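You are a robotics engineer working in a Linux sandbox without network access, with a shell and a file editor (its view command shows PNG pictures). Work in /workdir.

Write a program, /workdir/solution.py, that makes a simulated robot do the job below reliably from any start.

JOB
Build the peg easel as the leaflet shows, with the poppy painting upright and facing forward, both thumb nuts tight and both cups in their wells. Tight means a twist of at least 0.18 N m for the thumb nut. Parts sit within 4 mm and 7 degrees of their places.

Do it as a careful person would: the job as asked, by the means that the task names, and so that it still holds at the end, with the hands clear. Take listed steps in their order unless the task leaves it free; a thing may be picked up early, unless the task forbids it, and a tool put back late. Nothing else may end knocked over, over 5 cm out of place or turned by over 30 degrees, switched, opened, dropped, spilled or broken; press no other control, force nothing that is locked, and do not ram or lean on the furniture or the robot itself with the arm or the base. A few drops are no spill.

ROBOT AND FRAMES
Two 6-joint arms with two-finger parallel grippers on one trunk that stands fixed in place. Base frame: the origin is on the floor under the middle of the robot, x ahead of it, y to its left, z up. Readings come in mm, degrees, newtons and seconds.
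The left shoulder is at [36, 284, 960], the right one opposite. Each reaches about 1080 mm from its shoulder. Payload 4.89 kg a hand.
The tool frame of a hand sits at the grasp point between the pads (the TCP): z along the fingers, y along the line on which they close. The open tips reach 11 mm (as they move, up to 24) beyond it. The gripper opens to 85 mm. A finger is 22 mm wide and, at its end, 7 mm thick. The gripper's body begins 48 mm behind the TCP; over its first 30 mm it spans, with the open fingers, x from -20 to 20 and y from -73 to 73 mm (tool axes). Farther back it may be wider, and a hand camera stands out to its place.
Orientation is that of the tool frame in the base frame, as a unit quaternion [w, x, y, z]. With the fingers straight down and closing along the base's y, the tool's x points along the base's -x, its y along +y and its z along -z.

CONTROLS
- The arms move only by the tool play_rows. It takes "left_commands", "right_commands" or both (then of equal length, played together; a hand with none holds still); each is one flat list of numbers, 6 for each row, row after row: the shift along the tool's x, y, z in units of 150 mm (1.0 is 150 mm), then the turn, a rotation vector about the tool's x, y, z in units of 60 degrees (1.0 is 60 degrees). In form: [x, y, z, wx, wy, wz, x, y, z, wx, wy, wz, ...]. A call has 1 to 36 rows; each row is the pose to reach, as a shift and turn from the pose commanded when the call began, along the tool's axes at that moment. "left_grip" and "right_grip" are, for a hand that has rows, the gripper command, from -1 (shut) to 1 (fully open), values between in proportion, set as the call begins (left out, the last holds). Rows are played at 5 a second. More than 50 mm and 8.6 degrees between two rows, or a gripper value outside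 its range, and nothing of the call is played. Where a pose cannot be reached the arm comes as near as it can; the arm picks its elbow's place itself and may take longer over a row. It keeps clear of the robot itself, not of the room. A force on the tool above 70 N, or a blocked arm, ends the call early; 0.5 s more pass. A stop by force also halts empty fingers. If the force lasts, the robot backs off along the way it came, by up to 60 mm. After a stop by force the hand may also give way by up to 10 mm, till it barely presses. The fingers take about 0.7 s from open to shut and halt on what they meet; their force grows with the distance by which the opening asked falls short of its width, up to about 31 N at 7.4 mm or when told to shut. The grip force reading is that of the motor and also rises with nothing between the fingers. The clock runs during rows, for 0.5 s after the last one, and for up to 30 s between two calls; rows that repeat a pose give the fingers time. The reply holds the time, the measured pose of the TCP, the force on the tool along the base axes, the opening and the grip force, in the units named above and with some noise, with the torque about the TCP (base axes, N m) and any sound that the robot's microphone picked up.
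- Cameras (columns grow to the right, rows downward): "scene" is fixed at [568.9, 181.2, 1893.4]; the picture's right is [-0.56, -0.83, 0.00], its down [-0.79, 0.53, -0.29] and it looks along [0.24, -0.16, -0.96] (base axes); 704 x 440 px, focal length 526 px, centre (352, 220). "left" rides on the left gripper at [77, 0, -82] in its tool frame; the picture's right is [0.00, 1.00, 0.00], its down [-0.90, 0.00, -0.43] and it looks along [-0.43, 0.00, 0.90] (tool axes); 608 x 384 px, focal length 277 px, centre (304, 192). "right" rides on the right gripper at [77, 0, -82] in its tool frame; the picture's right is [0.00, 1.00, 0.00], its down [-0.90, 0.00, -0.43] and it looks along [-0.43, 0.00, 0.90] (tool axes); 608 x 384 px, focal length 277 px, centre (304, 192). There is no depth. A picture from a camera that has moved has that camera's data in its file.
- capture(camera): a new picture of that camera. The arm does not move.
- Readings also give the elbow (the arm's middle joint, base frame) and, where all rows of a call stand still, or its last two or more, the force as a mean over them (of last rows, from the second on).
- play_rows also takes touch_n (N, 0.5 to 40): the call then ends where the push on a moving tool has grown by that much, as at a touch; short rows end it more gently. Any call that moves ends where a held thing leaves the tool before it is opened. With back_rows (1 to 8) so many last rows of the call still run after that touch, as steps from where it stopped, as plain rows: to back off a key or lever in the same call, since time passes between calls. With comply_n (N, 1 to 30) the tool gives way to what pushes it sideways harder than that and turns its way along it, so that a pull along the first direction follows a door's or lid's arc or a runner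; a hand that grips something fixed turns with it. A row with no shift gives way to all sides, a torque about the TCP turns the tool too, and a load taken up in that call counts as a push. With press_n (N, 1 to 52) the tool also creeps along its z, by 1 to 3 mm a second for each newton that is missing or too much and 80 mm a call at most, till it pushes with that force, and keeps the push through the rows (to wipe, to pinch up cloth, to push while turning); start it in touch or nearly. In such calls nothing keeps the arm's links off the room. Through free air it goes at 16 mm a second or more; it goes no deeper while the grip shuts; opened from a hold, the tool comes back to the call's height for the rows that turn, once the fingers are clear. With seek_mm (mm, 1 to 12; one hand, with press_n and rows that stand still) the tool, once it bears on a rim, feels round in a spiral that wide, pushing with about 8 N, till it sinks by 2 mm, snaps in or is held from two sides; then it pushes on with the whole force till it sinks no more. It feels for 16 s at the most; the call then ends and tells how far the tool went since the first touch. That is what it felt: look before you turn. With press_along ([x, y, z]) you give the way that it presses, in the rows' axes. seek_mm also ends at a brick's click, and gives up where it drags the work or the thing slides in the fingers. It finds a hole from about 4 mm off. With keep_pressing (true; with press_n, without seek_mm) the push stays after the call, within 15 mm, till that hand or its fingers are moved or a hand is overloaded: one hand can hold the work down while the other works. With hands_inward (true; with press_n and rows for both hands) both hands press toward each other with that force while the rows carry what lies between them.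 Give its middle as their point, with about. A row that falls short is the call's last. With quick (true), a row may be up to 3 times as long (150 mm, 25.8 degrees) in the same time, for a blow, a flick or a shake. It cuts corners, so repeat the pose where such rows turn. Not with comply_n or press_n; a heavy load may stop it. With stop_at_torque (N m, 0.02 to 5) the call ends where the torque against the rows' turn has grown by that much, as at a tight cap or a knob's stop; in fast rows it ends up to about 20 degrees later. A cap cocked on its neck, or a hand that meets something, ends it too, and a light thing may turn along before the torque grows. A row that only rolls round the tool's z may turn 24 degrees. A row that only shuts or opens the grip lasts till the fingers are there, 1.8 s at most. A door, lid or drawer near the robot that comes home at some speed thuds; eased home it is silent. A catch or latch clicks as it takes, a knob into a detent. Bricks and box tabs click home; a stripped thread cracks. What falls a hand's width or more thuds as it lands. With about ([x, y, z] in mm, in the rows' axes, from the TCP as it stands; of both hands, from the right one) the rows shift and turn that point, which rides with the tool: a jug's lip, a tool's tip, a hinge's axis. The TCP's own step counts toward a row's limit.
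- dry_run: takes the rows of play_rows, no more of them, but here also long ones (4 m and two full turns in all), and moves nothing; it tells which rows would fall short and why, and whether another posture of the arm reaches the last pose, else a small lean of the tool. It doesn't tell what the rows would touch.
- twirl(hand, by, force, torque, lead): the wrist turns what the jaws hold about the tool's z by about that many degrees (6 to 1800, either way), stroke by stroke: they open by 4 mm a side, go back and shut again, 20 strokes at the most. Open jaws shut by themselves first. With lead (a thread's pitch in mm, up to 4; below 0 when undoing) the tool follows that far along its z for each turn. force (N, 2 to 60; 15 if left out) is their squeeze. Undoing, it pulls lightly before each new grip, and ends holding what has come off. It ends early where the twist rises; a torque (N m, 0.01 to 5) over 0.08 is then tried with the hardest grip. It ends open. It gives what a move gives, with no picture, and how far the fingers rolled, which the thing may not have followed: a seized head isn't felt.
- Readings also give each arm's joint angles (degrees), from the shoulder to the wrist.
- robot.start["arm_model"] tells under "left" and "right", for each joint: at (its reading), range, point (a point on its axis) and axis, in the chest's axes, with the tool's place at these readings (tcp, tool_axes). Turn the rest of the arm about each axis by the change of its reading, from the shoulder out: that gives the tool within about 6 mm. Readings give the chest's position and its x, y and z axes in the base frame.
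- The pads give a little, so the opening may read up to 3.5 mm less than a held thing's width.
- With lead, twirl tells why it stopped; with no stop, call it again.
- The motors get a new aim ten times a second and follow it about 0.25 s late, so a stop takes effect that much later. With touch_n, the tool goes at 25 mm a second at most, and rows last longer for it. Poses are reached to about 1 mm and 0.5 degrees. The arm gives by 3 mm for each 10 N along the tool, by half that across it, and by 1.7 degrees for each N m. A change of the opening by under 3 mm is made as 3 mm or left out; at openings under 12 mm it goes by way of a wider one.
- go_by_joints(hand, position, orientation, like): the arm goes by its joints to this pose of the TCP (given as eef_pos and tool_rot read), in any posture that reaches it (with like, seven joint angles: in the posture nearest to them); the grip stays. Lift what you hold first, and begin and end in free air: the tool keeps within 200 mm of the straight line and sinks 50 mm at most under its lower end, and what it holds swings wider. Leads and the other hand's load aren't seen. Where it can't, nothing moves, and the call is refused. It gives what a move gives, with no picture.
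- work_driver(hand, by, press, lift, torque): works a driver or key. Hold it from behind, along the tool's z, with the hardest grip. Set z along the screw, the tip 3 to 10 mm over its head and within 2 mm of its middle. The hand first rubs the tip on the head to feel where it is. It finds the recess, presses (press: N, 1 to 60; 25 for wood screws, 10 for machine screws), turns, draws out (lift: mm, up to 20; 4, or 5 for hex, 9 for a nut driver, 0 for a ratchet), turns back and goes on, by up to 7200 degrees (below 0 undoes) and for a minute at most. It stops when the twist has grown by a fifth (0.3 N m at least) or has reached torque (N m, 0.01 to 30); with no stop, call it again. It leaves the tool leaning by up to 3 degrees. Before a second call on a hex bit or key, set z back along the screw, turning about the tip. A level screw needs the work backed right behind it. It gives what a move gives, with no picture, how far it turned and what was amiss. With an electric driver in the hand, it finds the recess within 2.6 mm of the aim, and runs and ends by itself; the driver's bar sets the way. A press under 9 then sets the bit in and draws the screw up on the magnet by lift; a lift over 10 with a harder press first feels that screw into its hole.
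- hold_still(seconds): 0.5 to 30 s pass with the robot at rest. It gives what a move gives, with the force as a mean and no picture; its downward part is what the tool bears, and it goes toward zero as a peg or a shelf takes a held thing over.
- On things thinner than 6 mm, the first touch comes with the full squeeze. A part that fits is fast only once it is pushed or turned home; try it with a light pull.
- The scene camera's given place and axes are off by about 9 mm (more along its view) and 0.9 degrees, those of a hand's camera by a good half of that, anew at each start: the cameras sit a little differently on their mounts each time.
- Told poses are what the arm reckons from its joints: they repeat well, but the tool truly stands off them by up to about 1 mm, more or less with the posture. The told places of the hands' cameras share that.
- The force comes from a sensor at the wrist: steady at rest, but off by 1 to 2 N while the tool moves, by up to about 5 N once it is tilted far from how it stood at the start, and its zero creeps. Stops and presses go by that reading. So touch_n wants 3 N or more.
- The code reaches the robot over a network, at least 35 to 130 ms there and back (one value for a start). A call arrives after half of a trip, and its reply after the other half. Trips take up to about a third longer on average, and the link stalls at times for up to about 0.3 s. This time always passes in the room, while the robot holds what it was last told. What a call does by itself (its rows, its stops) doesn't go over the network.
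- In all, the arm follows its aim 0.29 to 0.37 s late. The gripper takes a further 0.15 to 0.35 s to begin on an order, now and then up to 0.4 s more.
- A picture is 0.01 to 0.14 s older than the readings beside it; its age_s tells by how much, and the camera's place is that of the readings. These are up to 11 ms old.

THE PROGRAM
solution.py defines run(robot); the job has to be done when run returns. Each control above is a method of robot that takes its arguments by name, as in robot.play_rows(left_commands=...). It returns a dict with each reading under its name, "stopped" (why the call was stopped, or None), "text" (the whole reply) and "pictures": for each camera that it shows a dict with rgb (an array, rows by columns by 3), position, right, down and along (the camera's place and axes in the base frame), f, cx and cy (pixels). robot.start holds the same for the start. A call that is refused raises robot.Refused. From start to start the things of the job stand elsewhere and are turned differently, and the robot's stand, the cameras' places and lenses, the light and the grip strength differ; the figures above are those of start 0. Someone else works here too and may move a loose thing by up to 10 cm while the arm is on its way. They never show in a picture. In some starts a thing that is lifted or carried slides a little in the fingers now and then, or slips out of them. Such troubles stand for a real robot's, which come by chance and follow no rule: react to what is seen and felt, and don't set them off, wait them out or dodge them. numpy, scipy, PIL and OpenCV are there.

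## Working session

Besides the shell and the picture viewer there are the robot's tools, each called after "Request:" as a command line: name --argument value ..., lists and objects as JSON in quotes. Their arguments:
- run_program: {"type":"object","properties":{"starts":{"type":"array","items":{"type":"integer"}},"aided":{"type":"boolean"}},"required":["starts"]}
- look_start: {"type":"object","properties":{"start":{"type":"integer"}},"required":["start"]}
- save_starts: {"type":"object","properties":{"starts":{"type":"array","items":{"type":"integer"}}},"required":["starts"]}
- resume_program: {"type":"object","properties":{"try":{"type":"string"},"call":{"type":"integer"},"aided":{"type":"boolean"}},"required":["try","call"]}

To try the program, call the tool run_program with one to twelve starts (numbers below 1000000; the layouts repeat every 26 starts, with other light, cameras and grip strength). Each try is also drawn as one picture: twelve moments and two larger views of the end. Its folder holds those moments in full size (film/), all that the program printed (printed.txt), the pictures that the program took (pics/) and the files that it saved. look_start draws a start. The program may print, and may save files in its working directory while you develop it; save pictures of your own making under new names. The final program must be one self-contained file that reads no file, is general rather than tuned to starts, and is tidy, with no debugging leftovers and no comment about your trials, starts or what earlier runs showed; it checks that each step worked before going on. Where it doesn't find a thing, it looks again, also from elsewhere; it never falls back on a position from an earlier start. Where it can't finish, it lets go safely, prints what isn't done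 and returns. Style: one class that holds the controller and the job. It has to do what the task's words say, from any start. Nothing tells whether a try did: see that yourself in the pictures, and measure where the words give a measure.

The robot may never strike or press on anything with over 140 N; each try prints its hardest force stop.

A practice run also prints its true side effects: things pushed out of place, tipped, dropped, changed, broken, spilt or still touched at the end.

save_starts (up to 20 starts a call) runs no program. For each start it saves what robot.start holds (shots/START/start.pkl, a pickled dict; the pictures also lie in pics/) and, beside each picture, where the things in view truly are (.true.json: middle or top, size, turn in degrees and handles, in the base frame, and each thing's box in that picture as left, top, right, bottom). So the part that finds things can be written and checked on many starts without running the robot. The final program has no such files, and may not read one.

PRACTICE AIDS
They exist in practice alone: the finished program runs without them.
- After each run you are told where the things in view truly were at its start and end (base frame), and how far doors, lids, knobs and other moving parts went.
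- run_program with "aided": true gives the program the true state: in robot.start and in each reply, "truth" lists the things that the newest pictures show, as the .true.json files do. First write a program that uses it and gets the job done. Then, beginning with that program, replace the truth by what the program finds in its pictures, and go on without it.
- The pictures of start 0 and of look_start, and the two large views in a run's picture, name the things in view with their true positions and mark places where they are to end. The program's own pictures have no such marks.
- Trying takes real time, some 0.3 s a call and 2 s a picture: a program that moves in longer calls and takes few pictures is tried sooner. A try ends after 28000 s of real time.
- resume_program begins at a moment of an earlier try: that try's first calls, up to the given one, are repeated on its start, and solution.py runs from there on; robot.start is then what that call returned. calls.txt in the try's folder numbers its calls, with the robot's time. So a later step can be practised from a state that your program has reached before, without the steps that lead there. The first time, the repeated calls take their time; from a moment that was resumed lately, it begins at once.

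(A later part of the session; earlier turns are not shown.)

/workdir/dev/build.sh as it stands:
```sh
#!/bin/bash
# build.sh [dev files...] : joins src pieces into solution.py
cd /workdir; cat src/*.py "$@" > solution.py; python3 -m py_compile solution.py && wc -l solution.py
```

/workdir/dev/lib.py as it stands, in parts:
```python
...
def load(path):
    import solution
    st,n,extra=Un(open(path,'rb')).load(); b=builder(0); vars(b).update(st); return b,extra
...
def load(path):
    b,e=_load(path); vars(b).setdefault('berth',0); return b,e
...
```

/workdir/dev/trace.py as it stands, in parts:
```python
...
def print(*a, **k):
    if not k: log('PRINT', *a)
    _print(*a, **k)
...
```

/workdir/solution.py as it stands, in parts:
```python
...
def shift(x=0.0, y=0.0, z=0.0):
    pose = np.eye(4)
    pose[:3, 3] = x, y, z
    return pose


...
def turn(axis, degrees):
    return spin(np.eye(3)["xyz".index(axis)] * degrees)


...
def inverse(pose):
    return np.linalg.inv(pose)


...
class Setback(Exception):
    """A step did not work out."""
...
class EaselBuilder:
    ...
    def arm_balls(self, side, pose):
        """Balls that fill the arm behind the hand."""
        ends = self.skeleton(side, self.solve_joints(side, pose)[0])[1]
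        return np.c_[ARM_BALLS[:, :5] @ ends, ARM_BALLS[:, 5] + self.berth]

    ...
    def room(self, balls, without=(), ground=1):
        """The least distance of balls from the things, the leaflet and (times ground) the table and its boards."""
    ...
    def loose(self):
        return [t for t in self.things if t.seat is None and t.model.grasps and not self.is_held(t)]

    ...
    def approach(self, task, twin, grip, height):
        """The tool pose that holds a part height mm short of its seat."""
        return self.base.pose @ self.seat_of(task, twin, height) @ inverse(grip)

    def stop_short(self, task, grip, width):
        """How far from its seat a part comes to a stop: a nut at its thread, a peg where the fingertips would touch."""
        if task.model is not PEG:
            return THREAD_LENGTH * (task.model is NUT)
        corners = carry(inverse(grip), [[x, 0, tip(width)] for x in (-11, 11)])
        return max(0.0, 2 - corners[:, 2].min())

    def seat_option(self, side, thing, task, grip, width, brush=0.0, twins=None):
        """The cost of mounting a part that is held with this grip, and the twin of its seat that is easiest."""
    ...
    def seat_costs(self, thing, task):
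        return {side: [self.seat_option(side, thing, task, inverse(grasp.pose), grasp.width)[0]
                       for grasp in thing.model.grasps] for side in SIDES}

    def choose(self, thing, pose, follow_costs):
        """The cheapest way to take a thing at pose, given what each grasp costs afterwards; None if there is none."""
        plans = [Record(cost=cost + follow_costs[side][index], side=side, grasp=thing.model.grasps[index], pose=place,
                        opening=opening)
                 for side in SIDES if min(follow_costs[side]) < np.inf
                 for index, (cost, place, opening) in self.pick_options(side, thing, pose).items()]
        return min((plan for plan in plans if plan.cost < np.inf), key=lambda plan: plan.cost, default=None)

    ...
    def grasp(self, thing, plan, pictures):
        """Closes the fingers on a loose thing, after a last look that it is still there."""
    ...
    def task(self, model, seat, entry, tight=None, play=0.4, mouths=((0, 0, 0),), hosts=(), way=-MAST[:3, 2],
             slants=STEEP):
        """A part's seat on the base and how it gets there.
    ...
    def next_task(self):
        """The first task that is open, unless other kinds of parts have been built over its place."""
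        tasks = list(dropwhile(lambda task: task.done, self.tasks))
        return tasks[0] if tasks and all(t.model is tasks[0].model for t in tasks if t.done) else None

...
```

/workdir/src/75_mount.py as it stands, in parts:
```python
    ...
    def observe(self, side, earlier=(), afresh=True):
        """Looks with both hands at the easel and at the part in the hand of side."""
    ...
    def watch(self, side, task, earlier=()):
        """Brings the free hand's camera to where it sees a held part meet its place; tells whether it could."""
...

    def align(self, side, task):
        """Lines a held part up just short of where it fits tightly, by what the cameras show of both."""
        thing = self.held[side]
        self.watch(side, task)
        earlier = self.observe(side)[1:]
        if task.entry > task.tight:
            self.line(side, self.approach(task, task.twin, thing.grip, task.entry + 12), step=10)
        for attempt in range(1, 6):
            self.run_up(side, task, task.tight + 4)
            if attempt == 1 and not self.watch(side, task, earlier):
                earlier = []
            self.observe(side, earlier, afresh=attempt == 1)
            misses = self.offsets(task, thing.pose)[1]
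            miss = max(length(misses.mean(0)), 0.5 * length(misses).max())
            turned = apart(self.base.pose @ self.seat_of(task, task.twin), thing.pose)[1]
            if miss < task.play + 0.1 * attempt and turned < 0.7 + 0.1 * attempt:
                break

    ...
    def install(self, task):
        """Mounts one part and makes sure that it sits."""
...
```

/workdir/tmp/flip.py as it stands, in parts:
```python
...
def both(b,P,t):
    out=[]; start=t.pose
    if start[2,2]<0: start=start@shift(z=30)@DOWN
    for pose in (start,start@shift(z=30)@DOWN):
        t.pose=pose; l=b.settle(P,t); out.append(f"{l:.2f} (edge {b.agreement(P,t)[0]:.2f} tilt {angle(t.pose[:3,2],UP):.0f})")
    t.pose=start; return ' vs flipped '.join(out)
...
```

```bash
cd /workdir; cp -r src tmp/src_bak16; python - <<'E'
p='src/75_mount.py'; s=open(p).read()
a='''    def align(self, side, task):
        """Lines a held part up just short of where it fits tightly, by what the cameras show of both."""
        thing = self.held[side]
        self.watch(side, task)
        earlier = self.observe(side)[1:]
'''
b='''    def check_forearm(self, side, task):
        """Makes sure that the arm stays off the table down to the seat, however the part has tipped in the fingers."""
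        thing = self.held[side]
        seated = self.approach(task, task.twin, thing.grip, self.stop_short(task, thing.grip, thing.width))
        if self.room(self.arm_balls(side, seated), self.things) < -5:
            raise Setback(f"the {thing.model.name} has tipped too far in the fingers")

'''+a+'''        self.check_forearm(side, task)
'''
assert s.count(a)==1; s=s.replace(a,b)
a='''            self.observe(side, earlier, afresh=attempt == 1)
'''
assert s.count(a)==1; s=s.replace(a,a+'''            self.check_forearm(side, task)
''')
open(p,'w').write(s)
E
dev/build.sh; diff tmp/clean_084.py solution.py; awk 'length>120' solution.py | wc -l
cat > tmp/lean4.py <<'E'
exec(open('/workdir/dev/lib.py').read())
import time; t0=time.time()
def tryit(b,task,plan,thing,slip):
    grip=inverse(plan.grasp.pose); task.twin=b.seat_option(plan.side,thing,task,grip,plan.grasp.width)[1]
    thing.grip=shift(z=12)@turn('y',slip)@shift(z=-12)@grip; thing.width=plan.grasp.width; b.held[plan.side]=thing
    try: b.check_forearm(plan.side,task); r='ok'
    except Setback as e: r='STOP'
    again=b.seat_option(plan.side,thing,task,thing.grip,thing.width,1.5)[0]
    b.held[plan.side]=None; return r+('' if again<np.inf else '/regrasp')
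for f in ['runs/078_start2040/c0122_install.pkl']+sorted(glob.glob('runs/079_start2044/c*install.pkl')):
    b,_=load(f); task=b.next_task(); things=[t for t in b.loose() if t.model is task.model]
    if not things or any(b.held.values()): continue
    costs=b.seat_costs(things[0],task); plans=[(b.choose(t,t.pose,costs),t) for t in things]; plans=[p for p in plans if p[0]]
    if not plans: print(f,task.model.name,'detour'); continue
    plan,t=min(plans,key=lambda p:p[0].cost)
    print(f[5:24],task.model.name,[(s,tryit(b,task,plan,t,s)) for s in (-7,-4,-1.5,0,1.5,4,7)])
    if time.time()-t0>60: break
E
python tmp/lean4.py
```

```text
2586 solution.py
1993a1994,2000
>     def check_forearm(self, side, task):
>         """Makes sure that the arm stays off the table down to the seat, however the part has tipped in the fingers."""
>         thing = self.held[side]
>         seated = self.approach(task, task.twin, thing.grip, self.stop_short(task, thing.grip, thing.width))
>         if self.room(self.arm_balls(side, seated), self.things) < -5:
>             raise Setback(f"the {thing.model.name} has tipped too far in the fingers")
> 
1998a2006
>         self.check_forearm(side, task)
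2005a2014
>             self.check_forearm(side, task)
0
078_start2040/c0122 upright [(-7, 'STOP/regrasp'), (-4, 'STOP/regrasp'), (-1.5, 'ok/regrasp'), (0, 'ok'), (1.5, 'ok'), (4, 'ok'), (7, 'ok')]
079_start2044/c0052 upright [(-7, 'ok'), (-4, 'ok'), (-1.5, 'ok'), (0, 'ok'), (1.5, 'ok'), (4, 'ok/regrasp'), (7, 'ok/regrasp')]
079_start2044/c0096 upright [(-7, 'ok'), (-4, 'ok'), (-1.5, 'ok'), (0, 'ok'), (1.5, 'ok'), (4, 'ok/regrasp'), (7, 'STOP/regrasp')]
079_start2044/c0151 peg [(-7, 'ok'), (-4, 'ok'), (-1.5, 'ok'), (0, 'ok'), (1.5, 'ok'), (4, 'ok'), (7, 'ok')]
079_start2044/c0214 peg [(-7, 'STOP'), (-4, 'ok'), (-1.5, 'ok'), (0, 'ok'), (1.5, 'ok'), (4, 'ok'), (7, 'ok')]
079_start2044/c0313 ledge [(-7, 'ok/regrasp'), (-4, 'ok'), (-1.5, 'ok'), (0, 'ok'), (1.5, 'ok'), (4, 'ok'), (7, 'ok')]
079_start2044/c0370 painting [(-7, 'ok'), (-4, 'ok'), (-1.5, 'ok'), (0, 'ok'), (1.5, 'ok'), (4, 'ok'), (7, 'ok')]
079_start2044/c0413 holder [(-7, 'ok'), (-4, 'ok'), (-1.5, 'ok'), (0, 'ok'), (1.5, 'ok'), (4, 'ok'), (7, 'ok')]
079_start2044/c0450 rail [(-7, 'ok'), (-4, 'ok'), (-1.5, 'ok'), (0, 'ok'), (1.5, 'ok'), (4, 'ok'), (7, 'ok')]
runs/079_start2044/c0494_install.pkl nut detour
079_start2044/c0701 nut [(-7, 'ok'), (-4, 'ok'), (-1.5, 'ok'), (0, 'ok'), (1.5, 'ok'), (4, 'ok'), (7, 'ok')]
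079_start2044/c0863 cup [(-7, 'ok'), (-4, 'ok'), (-1.5, 'ok'), (0, 'ok'), (1.5, 'ok'), (4, 'ok'), (7, 'ok')]
079_start2044/c0910 cup [(-7, 'ok'), (-4, 'ok'), (-1.5, 'ok'), (0, 'ok'), (1.5, 'ok'), (4, 'ok'), (7, 'ok')]
```

```bash
cd /workdir; cp solution.py tmp/clean_087.py
```

```text
(no output)
```

Request:
run_program --starts '[5030,5036,5037,5038,5039,5040,5041,5042,5043,5044,5045,5046]'

```text
start 5030: the program ran to its end; ended at 1535 s after 713 calls; force stops 0; side effects: ez holder is still touched; picture: runs/087_start5030/film.png
truly, at the start (base frame, mm): easel base middle [876.0, -131.0, 770.0], turned 9.0 degrees; easel upright middle [926.0, 102.0, 754.0], turned -87.0 degrees; easel peg middle [920.0, 219.0, 754.0], turned -106.0 degrees; dipper cup middle [815.0, 162.0, 761.0], turned -87.0 degrees; easel upright middle [929.0, 46.0, 754.0], turned -87.0 degrees; easel peg middle [780.0, 203.0, 754.0], turned 103.0 degrees; dipper cup middle [784.0, -401.0, 761.0], turned 95.0 degrees; canvas ledge middle [920.0, -313.0, 760.0], turned 1.0 degrees; poppy field painting middle [924.0, -497.0, 811.0], turned -179.0 degrees; top canvas holder middle [920.0, -397.0, 757.0], turned -1.0 degrees; head rail middle [960.0, 164.0, 754.0], turned 3.0 degrees; thumb nut middle [797.0, 261.0, 753.0], turned 3.0 degrees; thumb nut middle [927.0, 279.0, 750.0], turned 69.0 degrees; upright parts board middle [921.0, 142.0, 758.0], turned -87.0 degrees
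truly, at the end (base frame, mm): easel base middle [828.0, -119.0, 770.0], turned 76.0 degrees; easel upright middle [809.0, -52.0, 892.0], turned 76.0 degrees; dipper cup middle [815.0, 162.0, 761.0], turned -87.0 degrees; easel upright middle [779.0, -168.0, 892.0], turned 76.0 degrees; dipper cup middle [754.0, -480.0, 761.0], turned 95.0 degrees; canvas ledge middle [816.0, -115.0, 838.0], turned 76.0 degrees; poppy field painting middle [807.0, -113.0, 908.0], turned 76.0 degrees; top canvas holder middle [891.0, -478.0, 797.0], turned -1.0 degrees; head rail middle [960.0, 164.0, 754.0], turned 3.0 degrees; thumb nut middle [797.0, 261.0, 753.0], turned 3.0 degrees; thumb nut middle [927.0, 279.0, 750.0], turned 69.0 degrees; ledge parts board middle [893.0, -484.0, 753.0], turned -88.0 degrees; upright parts board middle [921.0, 142.0, 758.0], turned -87.0 degrees; peg easel leaflet middle [1261.0, 148.0, 873.0], turned -76.0 degrees
Setback: the upright has left the fingers.
Setback: the painting cannot be made out.
Setback: the painting is no longer where it was.
Setback: no clear way for the right hand.
Setback: no clear way for the right hand.
Setback: no clear way for the right hand.
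Setback: no clear way for the right hand.
Setback: no clear way for the right hand.
Setback: no clear way for the right hand.
Setback: no clear way for the right hand.
Setback: no clear way for the right hand.
Cannot go on: too many setbacks.
Cannot go on: no clear way for the right hand.
Cannot go on: the arms block each other.
Not done: holder, rail, nut, nut, cup, cup

start 5036: the program ran to its end; ended at 1912 s after 907 calls; force stops 0; side effects: none; picture: runs/087_start5036/film.png
truly, at the start (base frame, mm): easel base middle [929.0, -140.0, 770.0], turned 7.0 degrees; easel upright middle [913.0, 105.0, 754.0], turned -90.0 degrees; easel peg middle [771.0, 232.0, 754.0], turned 118.0 degrees; dipper cup middle [764.0, 165.0, 761.0], turned 94.0 degrees; easel upright middle [913.0, 49.0, 754.0], turned -90.0 degrees; easel peg middle [926.0, 210.0, 754.0], turned 174.0 degrees; dipper cup middle [802.0, -384.0, 761.0], turned -114.0 degrees; canvas ledge middle [910.0, -316.0, 760.0], turned 0.0 degrees; poppy field painting middle [910.0, -500.0, 811.0], turned 180.0 degrees; top canvas holder middle [955.0, -406.0, 757.0], turned 0.0 degrees; head rail middle [950.0, 165.0, 754.0], turned 0.0 degrees; thumb nut middle [787.0, 290.0, 747.0], turned 28.0 degrees; thumb nut middle [850.0, 237.0, 753.0], turned 79.0 degrees
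truly, at the end (base frame, mm): easel base middle [829.0, -114.0, 770.0], turned 77.0 degrees; easel upright middle [808.0, -47.0, 892.0], turned 76.0 degrees; dipper cup middle [916.0, -88.0, 775.0], turned -175.0 degrees; easel upright middle [781.0, -164.0, 892.0], turned 76.0 degrees; dipper cup middle [895.0, -176.0, 775.0], turned -7.0 degrees; canvas ledge middle [816.0, -110.0, 838.0], turned 77.0 degrees; poppy field painting middle [808.0, -108.0, 908.0], turned 77.0 degrees; top canvas holder middle [789.0, -104.0, 973.0], turned 77.0 degrees; head rail middle [771.0, -100.0, 1002.0], turned -103.0 degrees; thumb nut middle [783.0, -42.0, 1017.0], turned -175.0 degrees; thumb nut middle [756.0, -158.0, 1017.0], turned 169.0 degrees
The easel is built.

start 5037: the program ran to its end; ended at 2866 s after 1316 calls; force stops 0; side effects: none; picture: runs/087_start5037/film.png
truly, at the start (base frame, mm): easel base middle [907.0, -18.0, 770.0], turned -88.0 degrees; easel upright middle [863.0, 205.0, 754.0], turned -90.0 degrees; easel peg middle [719.0, 312.0, 754.0], turned 68.0 degrees; dipper cup middle [701.0, 252.0, 759.0], turned -58.0 degrees; easel upright middle [863.0, 149.0, 754.0], turned -90.0 degrees; easel peg middle [950.0, 374.0, 754.0], turned -13.0 degrees; dipper cup middle [704.0, -225.0, 758.0], turned 159.0 degrees; canvas ledge middle [867.0, -209.0, 760.0], turned -5.0 degrees; poppy field painting middle [852.0, -393.0, 811.0], turned 175.0 degrees; top canvas holder middle [824.0, -300.0, 757.0], turned -177.0 degrees; head rail middle [897.0, 256.0, 754.0], turned 176.0 degrees; thumb nut middle [873.0, 308.0, 753.0], turned -81.0 degrees; thumb nut middle [754.0, 383.0, 747.0], turned 119.0 degrees
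truly, at the end (base frame, mm): easel base middle [800.0, -6.0, 770.0], turned 87.0 degrees; easel upright middle [768.0, 56.0, 892.0], turned 87.0 degrees; easel peg middle [789.0, 55.0, 815.0], turned 84.0 degrees; dipper cup middle [877.0, -55.0, 775.0], turned 62.0 degrees; easel upright middle [762.0, -63.0, 892.0], turned 87.0 degrees; easel peg middle [783.0, -65.0, 815.0], turned 88.0 degrees; dipper cup middle [610.0, -165.0, 15.0], turned 19.0 degrees; canvas ledge middle [787.0, -5.0, 838.0], turned 87.0 degrees; poppy field painting middle [778.0, -5.0, 908.0], turned 87.0 degrees; top canvas holder middle [759.0, -3.0, 973.0], turned 87.0 degrees; head rail middle [740.0, -2.0, 1002.0], turned 87.0 degrees; thumb nut middle [736.0, -62.0, 1017.0], turned 158.0 degrees; thumb nut middle [742.0, 57.0, 1017.0], turned 1.0 degrees
Setback: the fingers met something on their way to the peg.
Setback: the right arm was stopped: stopped in row 7 (right hand): the held thing left the tool; the commanded pose is now the measured one.
Setback: the cup cannot be found.
Setback: the cup cannot be found.
Setback: the cup cannot be found.
Setback: no grasp can take the cup.
Setback: no grasp can take the cup.
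Setback: no grasp can take the cup.
Setback: no grasp can take the cup.
Setback: no grasp can take the cup.
Setback: no grasp can take the cup.
Setback: no grasp can take the cup.
Cannot go on: too many setbacks.
Not done: cup

start 5038: the program ran to its end; ended at 1774 s after 900 calls; force stops 0; side effects: none; picture: runs/087_start5038/film.png
truly, at the start (base frame, mm): easel base middle [817.0, 32.0, 770.0], turned -93.0 degrees; easel upright middle [813.0, 255.0, 754.0], turned -90.0 degrees; easel peg middle [775.0, 439.0, 762.0], turned 178.0 degrees; dipper cup middle [695.0, 327.0, 761.0], turned -64.0 degrees; easel upright middle [813.0, 199.0, 754.0], turned -90.0 degrees; easel peg middle [843.0, 362.0, 754.0], turned 33.0 degrees; dipper cup middle [650.0, -325.0, 759.0], turned 133.0 degrees; canvas ledge middle [810.0, -166.0, 760.0], turned 0.0 degrees; poppy field painting middle [810.0, -350.0, 811.0], turned 180.0 degrees; top canvas holder middle [855.0, -256.0, 757.0], turned 0.0 degrees; head rail middle [850.0, 315.0, 754.0], turned 0.0 degrees; thumb nut middle [728.0, 432.0, 750.0], turned -176.0 degrees; thumb nut middle [915.0, 455.0, 747.0], turned 34.0 degrees; ledge parts board middle [810.0, -255.0, 753.0], turned -90.0 degrees
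truly, at the end (base frame, mm): easel base middle [759.0, 42.0, 770.0], turned 92.0 degrees; easel upright middle [726.0, -19.0, 892.0], turned 91.0 degrees; dipper cup middle [836.0, 89.0, 775.0], turned -1.0 degrees; easel upright middle [722.0, 100.0, 892.0], turned 92.0 degrees; dipper cup middle [839.0, 0.0, 775.0], turned 62.0 degrees; canvas ledge middle [746.0, 42.0, 838.0], turned 92.0 degrees; poppy field painting middle [737.0, 42.0, 908.0], turned 92.0 degrees; top canvas holder middle [718.0, 40.0, 973.0], turned 92.0 degrees; head rail middle [699.0, 40.0, 1002.0], turned -88.0 degrees; thumb nut middle [696.0, 99.0, 1017.0], turned -8.0 degrees; thumb nut middle [700.0, -20.0, 1017.0], turned -112.0 degrees
Setback: the fingers met something on their way to the upright.
The easel is built.

start 5039: the program ran to its end; ended at 1855 s after 950 calls; force stops 0; side effects: none; picture: runs/087_start5039/film.png
truly, at the start (base frame, mm): easel base middle [900.0, 28.0, 770.0], turned -91.0 degrees; easel upright middle [870.0, 253.0, 754.0], turned -90.0 degrees; easel peg middle [976.0, 414.0, 754.0], turned -107.0 degrees; dipper cup middle [705.0, 341.0, 758.0], turned 23.0 degrees; easel upright middle [869.0, 197.0, 754.0], turned -90.0 degrees; easel peg middle [855.0, 419.0, 754.0], turned 80.0 degrees; dipper cup middle [704.0, -317.0, 759.0], turned -32.0 degrees; canvas ledge middle [859.0, -150.0, 760.0], turned 1.0 degrees; poppy field painting middle [864.0, -334.0, 811.0], turned -179.0 degrees; top canvas holder middle [907.0, -239.0, 757.0], turned 1.0 degrees; head rail middle [907.0, 312.0, 754.0], turned 0.0 degrees; thumb nut middle [917.0, 354.0, 753.0], turned -80.0 degrees; thumb nut middle [778.0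, 357.0, 753.0], turned 108.0 degrees
truly, at the end (base frame, mm): easel base middle [800.0, 42.0, 770.0], turned 93.0 degrees; easel upright middle [762.0, 100.0, 892.0], turned 93.0 degrees; dipper cup middle [877.0, 90.0, 775.0], turned 99.0 degrees; easel upright middle [768.0, -20.0, 892.0], turned 93.0 degrees; dipper cup middle [881.0, 1.0, 775.0], turned -104.0 degrees; canvas ledge middle [787.0, 41.0, 838.0], turned 93.0 degrees; poppy field painting middle [778.0, 39.0, 908.0], turned 93.0 degrees; top canvas holder middle [758.0, 40.0, 973.0], turned 93.0 degrees; head rail middle [740.0, 39.0, 1002.0], turned -87.0 degrees; thumb nut middle [735.0, 98.0, 1017.0], turned 103.0 degrees; thumb nut middle [741.0, -21.0, 1017.0], turned 5.0 degrees
Setback: the right arm was stopped: stopped in row 5 (right hand): the held thing left the tool; the commanded pose is now the measured one.
The easel is built.

start 5040: the program ran to its end; ended at 2185 s after 1044 calls; force stops 0; side effects: none; picture: runs/087_start5040/film.png
truly, at the start (base frame, mm): easel base middle [835.0, -72.0, 770.0], turned -93.0 degrees; easel upright middle [813.0, 155.0, 754.0], turned -90.0 degrees; easel peg middle [779.0, 334.0, 762.0], turned 174.0 degrees; dipper cup middle [652.0, 260.0, 759.0], turned 14.0 degrees; easel upright middle [813.0, 99.0, 754.0], turned -90.0 degrees; easel peg middle [905.0, 249.0, 756.0], turned -172.0 degrees; dipper cup middle [661.0, -366.0, 761.0], turned 100.0 degrees; canvas ledge middle [792.0, -260.0, 760.0], turned 3.0 degrees; poppy field painting middle [803.0, -444.0, 811.0], turned -177.0 degrees; top canvas holder middle [842.0, -347.0, 757.0], turned 3.0 degrees; head rail middle [850.0, 215.0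, 754.0], turned 0.0 degrees; thumb nut middle [800.0, 264.0, 753.0], turned -52.0 degrees; thumb nut middle [854.0, 344.0, 747.0], turned 162.0 degrees; ledge parts board middle [797.0, -349.0, 753.0], turned -87.0 degrees; upright parts board middle [810.0, 195.0, 758.0], turned -90.0 degrees
truly, at the end (base frame, mm): easel base middle [756.0, -59.0, 770.0], turned 82.0 degrees; easel upright middle [729.0, 6.0, 892.0], turned 81.0 degrees; dipper cup middle [840.0, -26.0, 775.0], turned 80.0 degrees; easel upright middle [712.0, -113.0, 892.0], turned 81.0 degrees; dipper cup middle [827.0, -114.0, 775.0], turned 31.0 degrees; canvas ledge middle [743.0, -56.0, 838.0], turned 82.0 degrees; poppy field painting middle [734.0, -55.0, 908.0], turned 82.0 degrees; top canvas holder middle [715.0, -53.0, 973.0], turned 82.0 degrees; head rail middle [696.0, -50.0, 1002.0], turned -98.0 degrees; thumb nut middle [686.0, -109.0, 1017.0], turned -159.0 degrees; thumb nut middle [704.0, 10.0, 1017.0], turned -40.0 degrees; ledge parts board middle [797.0, -349.0, 753.0], turned -87.0 degrees
The easel is built.

start 5041: the program ran to its end; ended at 2515 s after 1137 calls; force stops 0; side effects: none; picture: runs/087_start5041/film.png
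truly, at the start (base frame, mm): easel base middle [882.0, 56.0, 770.0], turned -93.0 degrees; easel upright middle [813.0, 305.0, 754.0], turned -90.0 degrees; easel peg middle [797.0, 482.0, 762.0], turned -36.0 degrees; dipper cup middle [676.0, 370.0, 761.0], turned -21.0 degrees; easel upright middle [813.0, 249.0, 754.0], turned -90.0 degrees; easel peg middle [737.0, 486.0, 762.0], turned 52.0 degrees; dipper cup middle [652.0, -298.0, 759.0], turned 146.0 degrees; canvas ledge middle [810.0, -116.0, 760.0], turned 0.0 degrees; poppy field painting middle [810.0, -300.0, 811.0], turned -180.0 degrees; top canvas holder middle [841.0, -232.0, 757.0], turned 5.0 degrees; head rail middle [845.0, 346.0, 754.0], turned -1.0 degrees; thumb nut middle [889.0, 397.0, 753.0], turned -51.0 degrees; thumb nut middle [809.0, 392.0, 753.0], turned 8.0 degrees; ledge parts board middle [810.0, -205.0, 753.0], turned -90.0 degrees
truly, at the end (base frame, mm): easel base middle [757.0, 90.0, 770.0], turned 99.0 degrees; easel upright middle [731.0, 25.0, 892.0], turned 98.0 degrees; dipper cup middle [841.0, 57.0, 775.0], turned -11.0 degrees; easel upright middle [713.0, 143.0, 892.0], turned 98.0 degrees; dipper cup middle [827.0, 147.0, 775.0], turned 137.0 degrees; canvas ledge middle [744.0, 87.0, 838.0], turned 99.0 degrees; poppy field painting middle [735.0, 86.0, 908.0], turned 99.0 degrees; top canvas holder middle [716.0, 84.0, 973.0], turned 99.0 degrees; head rail middle [698.0, 80.0, 1002.0], turned -81.0 degrees; thumb nut middle [687.0, 139.0, 1017.0], turned 123.0 degrees; thumb nut middle [706.0, 21.0, 1017.0], turned -89.0 degrees
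Setback: the left arm was stopped: stopped in row 12 (left hand): the held thing left the tool; the commanded pose is now the measured one.
Setback: the cup is no longer where it was.
Setback: the left arm was stopped: stopped in row 5 (left hand): the held thing left the tool; the commanded pose is now the measured one.
The easel is built.

start 5042: the program ran to its end; ended at 1970 s after 953 calls; force stops 0; side effects: none; picture: runs/087_start5042/film.png
truly, at the start (base frame, mm): easel base middle [874.0, -24.0, 770.0], turned -90.0 degrees; easel upright middle [863.0, 205.0, 754.0], turned -90.0 degrees; easel peg middle [732.0, 317.0, 754.0], turned 84.0 degrees; dipper cup middle [755.0, 270.0, 761.0], turned -90.0 degrees; easel upright middle [863.0, 149.0, 754.0], turned -90.0 degrees; easel peg middle [851.0, 301.0, 754.0], turned -122.0 degrees; dipper cup middle [746.0, -327.0, 761.0], turned -73.0 degrees; canvas ledge middle [860.0, -209.0, 760.0], turned -1.0 degrees; poppy field painting middle [856.0, -393.0, 811.0], turned 179.0 degrees; top canvas holder middle [904.0, -300.0, 757.0], turned -1.0 degrees; head rail middle [900.0, 265.0, 754.0], turned 0.0 degrees; thumb nut middle [906.0, 381.0, 750.0], turned 111.0 degrees; thumb nut middle [798.0, 390.0, 747.0], turned 82.0 degrees; ledge parts board middle [859.0, -298.0, 753.0], turned -91.0 degrees; upright parts board middle [860.0, 245.0, 758.0], turned -90.0 degrees
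truly, at the end (base frame, mm): easel base middle [802.0, -2.0, 770.0], turned 88.0 degrees; easel upright middle [769.0, 59.0, 892.0], turned 87.0 degrees; dipper cup middle [882.0, 42.0, 775.0], turned 163.0 degrees; easel upright middle [765.0, -61.0, 892.0], turned 87.0 degrees; dipper cup middle [879.0, -50.0, 775.0], turned 45.0 degrees; canvas ledge middle [789.0, -2.0, 838.0], turned 88.0 degrees; poppy field painting middle [780.0, -1.0, 908.0], turned 88.0 degrees; top canvas holder middle [761.0, 0.0, 973.0], turned 88.0 degrees; head rail middle [743.0, 0.0, 1002.0], turned -92.0 degrees; thumb nut middle [743.0, 60.0, 1017.0], turned -26.0 degrees; thumb nut middle [740.0, -60.0, 1017.0], turned -111.0 degrees
Setback: the left hand fell short of its goal.
The easel is built.

start 5043: the program ran to its end; ended at 1946 s after 934 calls; force stops 0; side effects: none; picture: runs/087_start5043/film.png
truly, at the start (base frame, mm): easel base middle [818.0, -19.0, 770.0], turned -90.0 degrees; easel upright middle [813.0, 205.0, 754.0], turned -90.0 degrees; easel peg middle [843.0, 303.0, 754.0], turned 38.0 degrees; dipper cup middle [705.0, 270.0, 761.0], turned -90.0 degrees; easel upright middle [813.0, 149.0, 754.0], turned -90.0 degrees; easel peg middle [752.0, 304.0, 754.0], turned -22.0 degrees; dipper cup middle [721.0, -333.0, 761.0], turned -97.0 degrees; canvas ledge middle [834.0, -210.0, 760.0], turned -4.0 degrees; poppy field painting middle [812.0, -395.0, 811.0], turned 177.0 degrees; top canvas holder middle [862.0, -304.0, 757.0], turned -3.0 degrees; head rail middle [850.0, 265.0, 754.0], turned 0.0 degrees; thumb nut middle [713.0, 395.0, 747.0], turned -164.0 degrees; thumb nut middle [655.0, 321.0, 751.0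], turned -98.0 degrees; ledge parts board middle [817.0, -300.0, 753.0], turned -93.0 degrees
truly, at the end (base frame, mm): easel base middle [756.0, -8.0, 770.0], turned 87.0 degrees; easel upright middle [725.0, 54.0, 892.0], turned 86.0 degrees; dipper cup middle [838.0, 32.0, 775.0], turned 162.0 degrees; easel upright middle [718.0, -66.0, 892.0], turned 86.0 degrees; dipper cup middle [832.0, -58.0, 775.0], turned -115.0 degrees; canvas ledge middle [744.0, -7.0, 838.0], turned 87.0 degrees; poppy field painting middle [735.0, -7.0, 908.0], turned 87.0 degrees; top canvas holder middle [716.0, -6.0, 973.0], turned 87.0 degrees; head rail middle [697.0, -4.0, 1002.0], turned -93.0 degrees; thumb nut middle [692.0, -64.0, 1017.0], turned -2.0 degrees; thumb nut middle [699.0, 55.0, 1017.0], turned 151.0 degrees
The easel is built.

start 5044: the program ran to its end; ended at 1898 s after 939 calls; force stops 0; side effects: none; picture: runs/087_start5044/film.png
truly, at the start (base frame, mm): easel base middle [813.0, -14.0, 770.0], turned 0.0 degrees; easel upright middle [863.0, 205.0, 754.0], turned -90.0 degrees; easel peg middle [776.0, 379.0, 762.0], turned 1.0 degrees; dipper cup middle [703.0, 284.0, 759.0], turned 102.0 degrees; easel upright middle [863.0, 149.0, 754.0], turned -90.0 degrees; easel peg middle [819.0, 416.0, 748.0], turned 96.0 degrees; dipper cup middle [699.0, -348.0, 759.0], turned 149.0 degrees; canvas ledge middle [861.0, -203.0, 760.0], turned -1.0 degrees; poppy field painting middle [857.0, -387.0, 811.0], turned 179.0 degrees; top canvas holder middle [904.0, -294.0, 757.0], turned -1.0 degrees; head rail middle [900.0, 265.0, 754.0], turned 0.0 degrees; thumb nut middle [947.0, 404.0, 747.0], turned 102.0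 degrees; thumb nut middle [882.0, 384.0, 747.0], turned 45.0 degrees; ledge parts board middle [859.0, -292.0, 753.0], turned -91.0 degrees; upright parts board middle [860.0, 245.0, 758.0], turned -90.0 degrees
truly, at the end (base frame, mm): easel base middle [799.0, -7.0, 770.0], turned 87.0 degrees; easel upright middle [766.0, 55.0, 892.0], turned 87.0 degrees; dipper cup middle [880.0, 34.0, 775.0], turned 175.0 degrees; easel upright middle [760.0, -65.0, 892.0], turned 87.0 degrees; dipper cup middle [875.0, -55.0, 775.0], turned 73.0 degrees; canvas ledge middle [786.0, -6.0, 838.0], turned 87.0 degrees; poppy field painting middle [776.0, -4.0, 908.0], turned 87.0 degrees; top canvas holder middle [757.0, -5.0, 973.0], turned 87.0 degrees; head rail middle [738.0, -4.0, 1002.0], turned -93.0 degrees; thumb nut middle [734.0, -64.0, 1017.0], turned 58.0 degrees; thumb nut middle [740.0, 57.0, 1017.0], turned -73.0 degrees
Setback: the fingers missed the rail.
The easel is built.

start 5045: the program ran to its end; ended at 1957 s after 902 calls; force stops 0; side effects: none; picture: runs/087_start5045/film.png
truly, at the start (base frame, mm): easel base middle [796.0, -116.0, 770.0], turned 6.0 degrees; easel upright middle [813.0, 105.0, 754.0], turned -90.0 degrees; easel peg middle [651.0, 220.0, 749.0], turned 39.0 degrees; dipper cup middle [654.0, 153.0, 760.0], turned 104.0 degrees; easel upright middle [813.0, 49.0, 754.0], turned -90.0 degrees; easel peg middle [872.0, 261.0, 754.0], turned -94.0 degrees; dipper cup middle [658.0, -351.0, 760.0], turned -83.0 degrees; canvas ledge middle [817.0, -304.0, 760.0], turned -4.0 degrees; poppy field painting middle [805.0, -487.0, 811.0], turned 176.0 degrees; top canvas holder middle [856.0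, -397.0, 757.0], turned -4.0 degrees; head rail middle [850.0, 165.0, 754.0], turned 0.0 degrees; thumb nut middle [826.0, 219.0, 753.0], turned -23.0 degrees; thumb nut middle [782.0, 289.0, 747.0], turned 50.0 degrees; upright parts board middle [810.0, 145.0, 758.0], turned -90.0 degrees; ledge parts board middle [812.0, -393.0, 753.0], turned -94.0 degrees
truly, at the end (base frame, mm): easel base middle [760.0, -121.0, 770.0], turned 75.0 degrees; easel upright middle [740.0, -54.0, 892.0], turned 75.0 degrees; dipper cup middle [847.0, -97.0, 775.0], turned 75.0 degrees; easel upright middle [710.0, -170.0, 892.0], turned 76.0 degrees; dipper cup middle [825.0, -184.0, 775.0], turned -123.0 degrees; canvas ledge middle [747.0, -117.0, 838.0], turned 76.0 degrees; poppy field painting middle [738.0, -114.0, 908.0], turned 75.0 degrees; top canvas holder middle [719.0, -111.0, 973.0], turned 75.0 degrees; head rail middle [701.0, -106.0, 1002.0], turned -105.0 degrees; thumb nut middle [684.0, -163.0, 1017.0], turned -159.0 degrees; thumb nut middle [714.0, -47.0, 1017.0], turned 24.0 degrees; ledge parts board middle [812.0, -393.0, 753.0], turned -94.0 degrees
The easel is built.

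start 5046: the program ran to its end; ended at 1766 s after 852 calls; force stops 0; side effects: none; picture: runs/087_start5046/film.png
truly, at the start (base frame, mm): easel base middle [784.0, -111.0, 770.0], turned 88.0 degrees; easel upright middle [813.0, 105.0, 754.0], turned -90.0 degrees; easel peg middle [750.0, 224.0, 754.0], turned -59.0 degrees; dipper cup middle [679.0, 160.0, 761.0], turned -126.0 degrees; easel upright middle [813.0, 49.0, 754.0], turned -90.0 degrees; easel peg middle [846.0, 296.0, 748.0], turned 56.0 degrees; dipper cup middle [653.0, -292.0, 759.0], turned -169.0 degrees; canvas ledge middle [810.0, -316.0, 760.0], turned 0.0 degrees; poppy field painting middle [810.0, -500.0, 811.0], turned 180.0 degrees; top canvas holder middle [855.0, -406.0, 757.0], turned 0.0 degrees; head rail middle [804.0, 176.0, 754.0], turned -178.0 degrees; thumb nut middle [902.0, 291.0, 747.0], turned 155.0 degrees; thumb nut middle [745.0, 273.0, 753.0], turned -178.0 degrees; ledge parts board middle [810.0, -405.0, 753.0], turned -90.0 degrees; upright parts board middle [810.0, 145.0, 758.0], turned -90.0 degrees
truly, at the end (base frame, mm): easel base middle [759.0, -116.0, 770.0], turned 76.0 degrees; easel upright middle [740.0, -50.0, 892.0], turned 75.0 degrees; dipper cup middle [847.0, -93.0, 775.0], turned -5.0 degrees; easel upright middle [710.0, -166.0, 892.0], turned 75.0 degrees; dipper cup middle [824.0, -180.0, 775.0], turned 117.0 degrees; canvas ledge middle [747.0, -113.0, 838.0], turned 76.0 degrees; poppy field painting middle [738.0, -110.0, 908.0], turned 75.0 degrees; top canvas holder middle [719.0, -106.0, 973.0], turned 75.0 degrees; head rail middle [701.0, -101.0, 1002.0], turned 76.0 degrees; thumb nut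 middle [715.0, -43.0, 1017.0], turned 128.0 degrees; thumb nut middle [685.0, -159.0, 1017.0], turned 63.0 degrees; ledge parts board middle [810.0, -405.0, 753.0], turned -90.0 degrees
The easel is built.
```

```bash
cd /workdir; head -30 tmp/judge.py; tail -25 runs/087_start5030/calls.txt; ls runs/087_start5030/pics | tail -12; sed -n 1718,1790p solution.py; sed -n 1826,1862p solution.py
```

```text
exec(open('/workdir/dev/lib.py').read())
D={
5024:"756 -10 770 84|u 714 -66 892 84|c 838 26 775 0|u 726 54 892 84|c 829 -63 775 0|l 742 -8 838 84|p 733 -7 908 84|h 713 -6 973 84|r 695 -4 1002 -96|n 700 56 1017 0|n 687 -63 1017 0",
5025:"801 90 770 98|u 758 144 892 98|g 795 28 815 0|c 885 56 775 0|u 774 26 892 97|g 778 147 815 0|c 872 146 775 0|l 788 88 838 98|p 779 87 908 98|h 760 84 973 98|r 741 81 1002 -82|n 731 140 1017 0|n 748 22 1017 0",
5026:"759 -127 770 76|u 740 -61 892 75|c 847 -103 775 0|u 710 -176 892 75|c 824 -190 775 0|l 746 -124 838 76|p 738 -121 908 76|h 719 -117 973 76|r 701 -113 1002 -104|n 685 -170 1017 0|n 714 -54 1017 0",
5027:"759 -61 770 81|u 733 4 892 81|c 844 -29 775 0|u 714 -114 892 81|c 829 -118 775 0|l 746 -59 838 81|p 737 -57 908 81|h 717 -55 973 81|r 699 -52 1002 -99|n 688 -110 1017 0|n 707 8 1017 0",
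5028:"801 -5 770 88|u 768 56 892 87|c 881 37 775 0|u 763 -64 892 87|c 878 -53 775 0|l 788 -4 838 88|p 779 -4 908 88|h 760 -4 973 88|r 741 -3 1002 -92|n 742 57 1017 0|n 737 -63 1017 0",
5029:"758 -9 770 87|u 726 53 892 86|c 839 33 775 0|u 720 -67 892 86|c 834 -58 775 0|l 745 -8 838 87|p 736 -8 908 87|h 717 -7 973 87|r 698 -5 1002 -93|n 694 -65 1017 0|n 700 54 1017 0",
5030:"830 -117 770 78|u 808 -51 892 77|c 917 -90 775 0|u 783 -168 892 77|c 897 -178 775 0|l 818 -114 838 78|p 809 -113 908 78|h 790 -108 973 78|r 772 -105 1002 -102|n 758 -163 1017 0|n 783 -45 1017 0",
5031:"760 93 770 99|u 716 146 892 98|c 845 60 775 0|u 734 28 892 98|c 831 149 775 0|l 747 90 838 99|p 738 89 908 99|h 719 87 973 99|r 700 84 1002 -81|n 708 24 1017 0|n 690 142 1017 0",
5032:"799 -9 770 86|u 768 53 892 85|c 880 32 775 0|u 760 -66 892 85|c 874 -58 775 0|l 786 -7 838 86|p 777 -8 908 86|h 758 -6 973 86|r 739 -5 1002 -94|n 734 -64 1017 0|n 742 55 1017 0",
5033:"757 -115 770 75|u 738 -48 892 75|c 844 -92 775 0|u 706 -164 892 75|c 821 -179 775 0|l 744 -112 838 75|p 735 -108 908 75|h 716 -105 973 75|r 698 -100 1002 -105|n 712 -41 1017 0|n 681 -157 1017 0",
5034:"829 -115 770 77|u 781 -165 892 77|c 916 -88 775 0|u 808 -49 892 77|c 896 -176 775 0|l 816 -112 838 77|p 808 -109 908 77|h 789 -106 973 77|r 770 -102 1002 -103|n 782 -43 1017 0|n 756 -159 1017 0",
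5035:"758 -59 770 81|u 732 6 892 80|c 843 -26 775 0|u 714 -113 892 80|c 829 -115 775 0|l 745 -57 838 81|p 736 -57 908 81|h 718 -53 973 81|r 699 -50 1002 -99|n 689 -109 1017 0|n 707 10 1017 0"}
M=dict(u=UPRIGHT,c=CUP,l=LEDGE,p=PAINTING,h=HOLDER,r=RAIL,n=NUT,g=PEG); b=builder(0)
for s,d in D.items():
    base,*parts=d.split('|'); x,y,z,yaw=map(float,base.split()); B=shift(x,y,740)@turn('z',yaw); out=[]
    for p in parts:
        k,*v=p.split(); v=np.array(v,float)
        out.append(f"{k}{min(length(carry(B@t.seat,t.model.middle)-v[:3]) for t in b.tasks if t.model is M[k]):.1f}")
    print(s,*out)
689 1422.3 s play_rows
690 1422.4 s capture
691 1425.1 s play_rows
692 1428.0 s play_rows
693 1430.5 s play_rows
694 1430.6 s capture
695 1432.8 s play_rows
696 1437.7 s play_rows
697 1447.2 s play_rows
698 1454.2 s play_rows
699 1458.3 s play_rows
700 1463.8 s play_rows
701 1469.0 s play_rows
702 1472.8 s play_rows
703 1479.8 s play_rows
704 1487.0 s play_rows
705 1490.8 s play_rows
706 1495.2 s play_rows
707 1501.1 s play_rows
708 1508.0 s play_rows
709 1515.9 s play_rows
710 1520.2 s play_rows
711 1525.5 s play_rows
712 1531.3 s play_rows
713 1534.9 s play_rows
726_left.json
726_left.png
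730_left.json
730_left.png
736_left.json
736_left.png
739_left.json
739_left.png
745_left.json
745_left.png
749_left.json
749_left.png
    # ------------------------------------------------------------ taking and setting down

    def still_holds(self, side):
        thing = self.held[side]
        return bool(thing) and max(thing.width - 6, 1) < self.gap(side) < thing.width + 4

    def check_hold(self, side):
        if not self.still_holds(side):
            raise Setback(f"the {self.held[side].model.name} has left the fingers")

    def shows_depth(self, thing, pictures):
        """Whether the pictures tell how far a held thing is from its hand's camera; a cup mirrors too much for that."""
        return len(pictures) > 1 and thing.model is not CUP

    def grip_freedom(self, thing, pictures):
        free = self.shows_depth(thing, pictures) or not thing.model.round
        return self.freedom(thing, [3, 0.4, 2 if free else 0.15, 0.7, 5 if free else 1.5, 0.7], SIGHT)

    def fit_grip(self, side, pictures):
        """Fits how a thing sits in the fingers; the hand's own picture is the first."""
        thing = self.held[side]
        start, tries, deep = thing.grip, [], self.shows_depth(thing, pictures)
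        trials = [(turn("y", tilt), 4, 0.08) for tilt in (10, -10, 20, -20, 30, -30) if thing.model is CUP]
        trials += [(shift(z=depth), 0, 0) for depth in (0, 3, -3, 6, -6)] if deep else [(EYE, 0, 0), (EYE, 8, 0)]
        for attempt in range(len(trials) + 12):
            if attempt < len(trials):
                slide, slack, handicap = trials[attempt]
            elif max(tries)[0] < thing.model.enough:
                slide = twist(self.random.normal(size=6) * [4, 0, 3 * deep, 0, 8, 0])
            else:
                break
            thing.grip = SIGHT @ slide @ inverse(SIGHT) @ start
            self.fit(pictures, [self.grip_freedom(thing, pictures)], (5, 3, 2, 1.5), slack)
            tries.append((self.likeness(pictures, thing) - handicap, attempt, thing.grip))
        likeness, _, thing.grip = max(tries)
        thing.pose = self.aim[side] @ thing.grip
        return likeness

    def measure_grip(self, side):
        self.check_hold(side)
        return self.fit_grip(side, [self.capture(side)])

    def grasp(self, thing, plan, pictures):
        """Closes the fingers on a loose thing, after a last look that it is still there."""
        side, grasp = plan.side, plan.grasp
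        thing.pose, thing.tries = plan.pose, thing.tries + 1
        if self.arm_room(side, [plan.pose @ grasp.pose]) < 90:
            self.park_other(side)
        self.travel(side, plan.pose @ grasp.pose @ shift(z=-60), gap=plan.opening)
        pictures = [self.capture(side)] + pictures
        self.settle(pictures, thing, drifts=self.drifts(pictures))
        if self.likeness(pictures[:1], thing) < (0.85 - 0.1 * self.doubt) * thing.model.enough:
            raise Setback(f"the {thing.model.name} is no longer where it was")
        tool = self.where(thing) @ grasp.pose
        self.line(side, tool @ shift(z=-26))
        self.line(side, tool, step=5, touch_n=6)
        if apart(self.tool(side), tool)[0] > 4 + self.doubt:
            self.line(side, tool @ shift(z=-60))
            raise Setback(f"the fingers met something on their way to the {thing.model.name}")
        short = (inverse(self.aim[side]) @ tool)[2, 3]
        self.set_gap(side, 0)
        thing.grip, thing.width, self.held[side] = shift(z=short) @ inverse(grasp.pose), grasp.width, thing
        if not self.still_holds(side):
            self.draw_back(side, plan.opening)
            raise Setback(f"the fingers missed the {thing.model.name}")
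        thing.pose, thing.seat, thing.tries = self.aim[side] @ thing.grip, None, 0

    def take(self, thing, plan, pictures):
        self.grasp(thing, plan, pictures)
        self.line(plan.side, shift(z=40) @ self.aim[plan.side], step=12)
        self.measure_grip(plan.side)

    def draw_back(self, side, opening):
            self.line(plan.side, plan.way[0] @ inverse(base.grip), step=8)
            if self.play(plan.side, [pose @ inverse(base.grip) for pose in plan.way[1:-1]]):
                raise Setback("the base was stopped on its way")
            self.set_down(plan.side, plan.way[-1])
        raise Setback("the base does not stay at its place")

    def make_room(self):
        """Lays the loose thing elsewhere that is nearest to the base or to its site."""
        balls = np.vstack([self.base_at(self.base.pose), self.base_at(self.site)])
        thing = min((t for t in self.loose() if t is not self.base), key=lambda t: 15 * self.shake()
                    + self.room_among(balls, [other for other in self.things if other is not t], 500))
        pictures = self.inspect(thing, self.free_hand(thing))
        plan = self.choose(thing, thing.pose, {side: [0] * len(thing.model.grasps) for side in SIDES})
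        if plan is None:
            return self.drag(thing)
        self.take(thing, plan, pictures)
        self.put_away(plan.side)

    def lay_down(self, side, place):
        thing = self.held[side]
        self.travel(side, shift(z=40) @ place @ inverse(thing.grip))
        self.measure_grip(side)
        self.set_down(side, place)

    def put_away(self, side):
        """Lays what a hand holds at a free place: as it lies best, or else as it hangs."""
        thing = self.held[side]
        model = thing.model
        for rest in (model.rests[0], resting(DOWN @ thing.grip, model.cloud, model.middle)):
            places = self.free_places(thing, rest, thing.pose[1, 3])[:100]
            for place, twin in product(places, model.twins[::3] if model.round else model.twins):
                tool = place @ twin @ inverse(thing.grip)
                path = [tool, tool @ shift(z=-50), shift(z=40) @ tool]
                if tool[2, 2] < -0.5 and self.strain(side, path, thing.width + 12, [thing]) < np.inf:
                    return self.lay_down(side, place @ twin)
        raise Setback(f"there is no place to lay the {model.name}")
```

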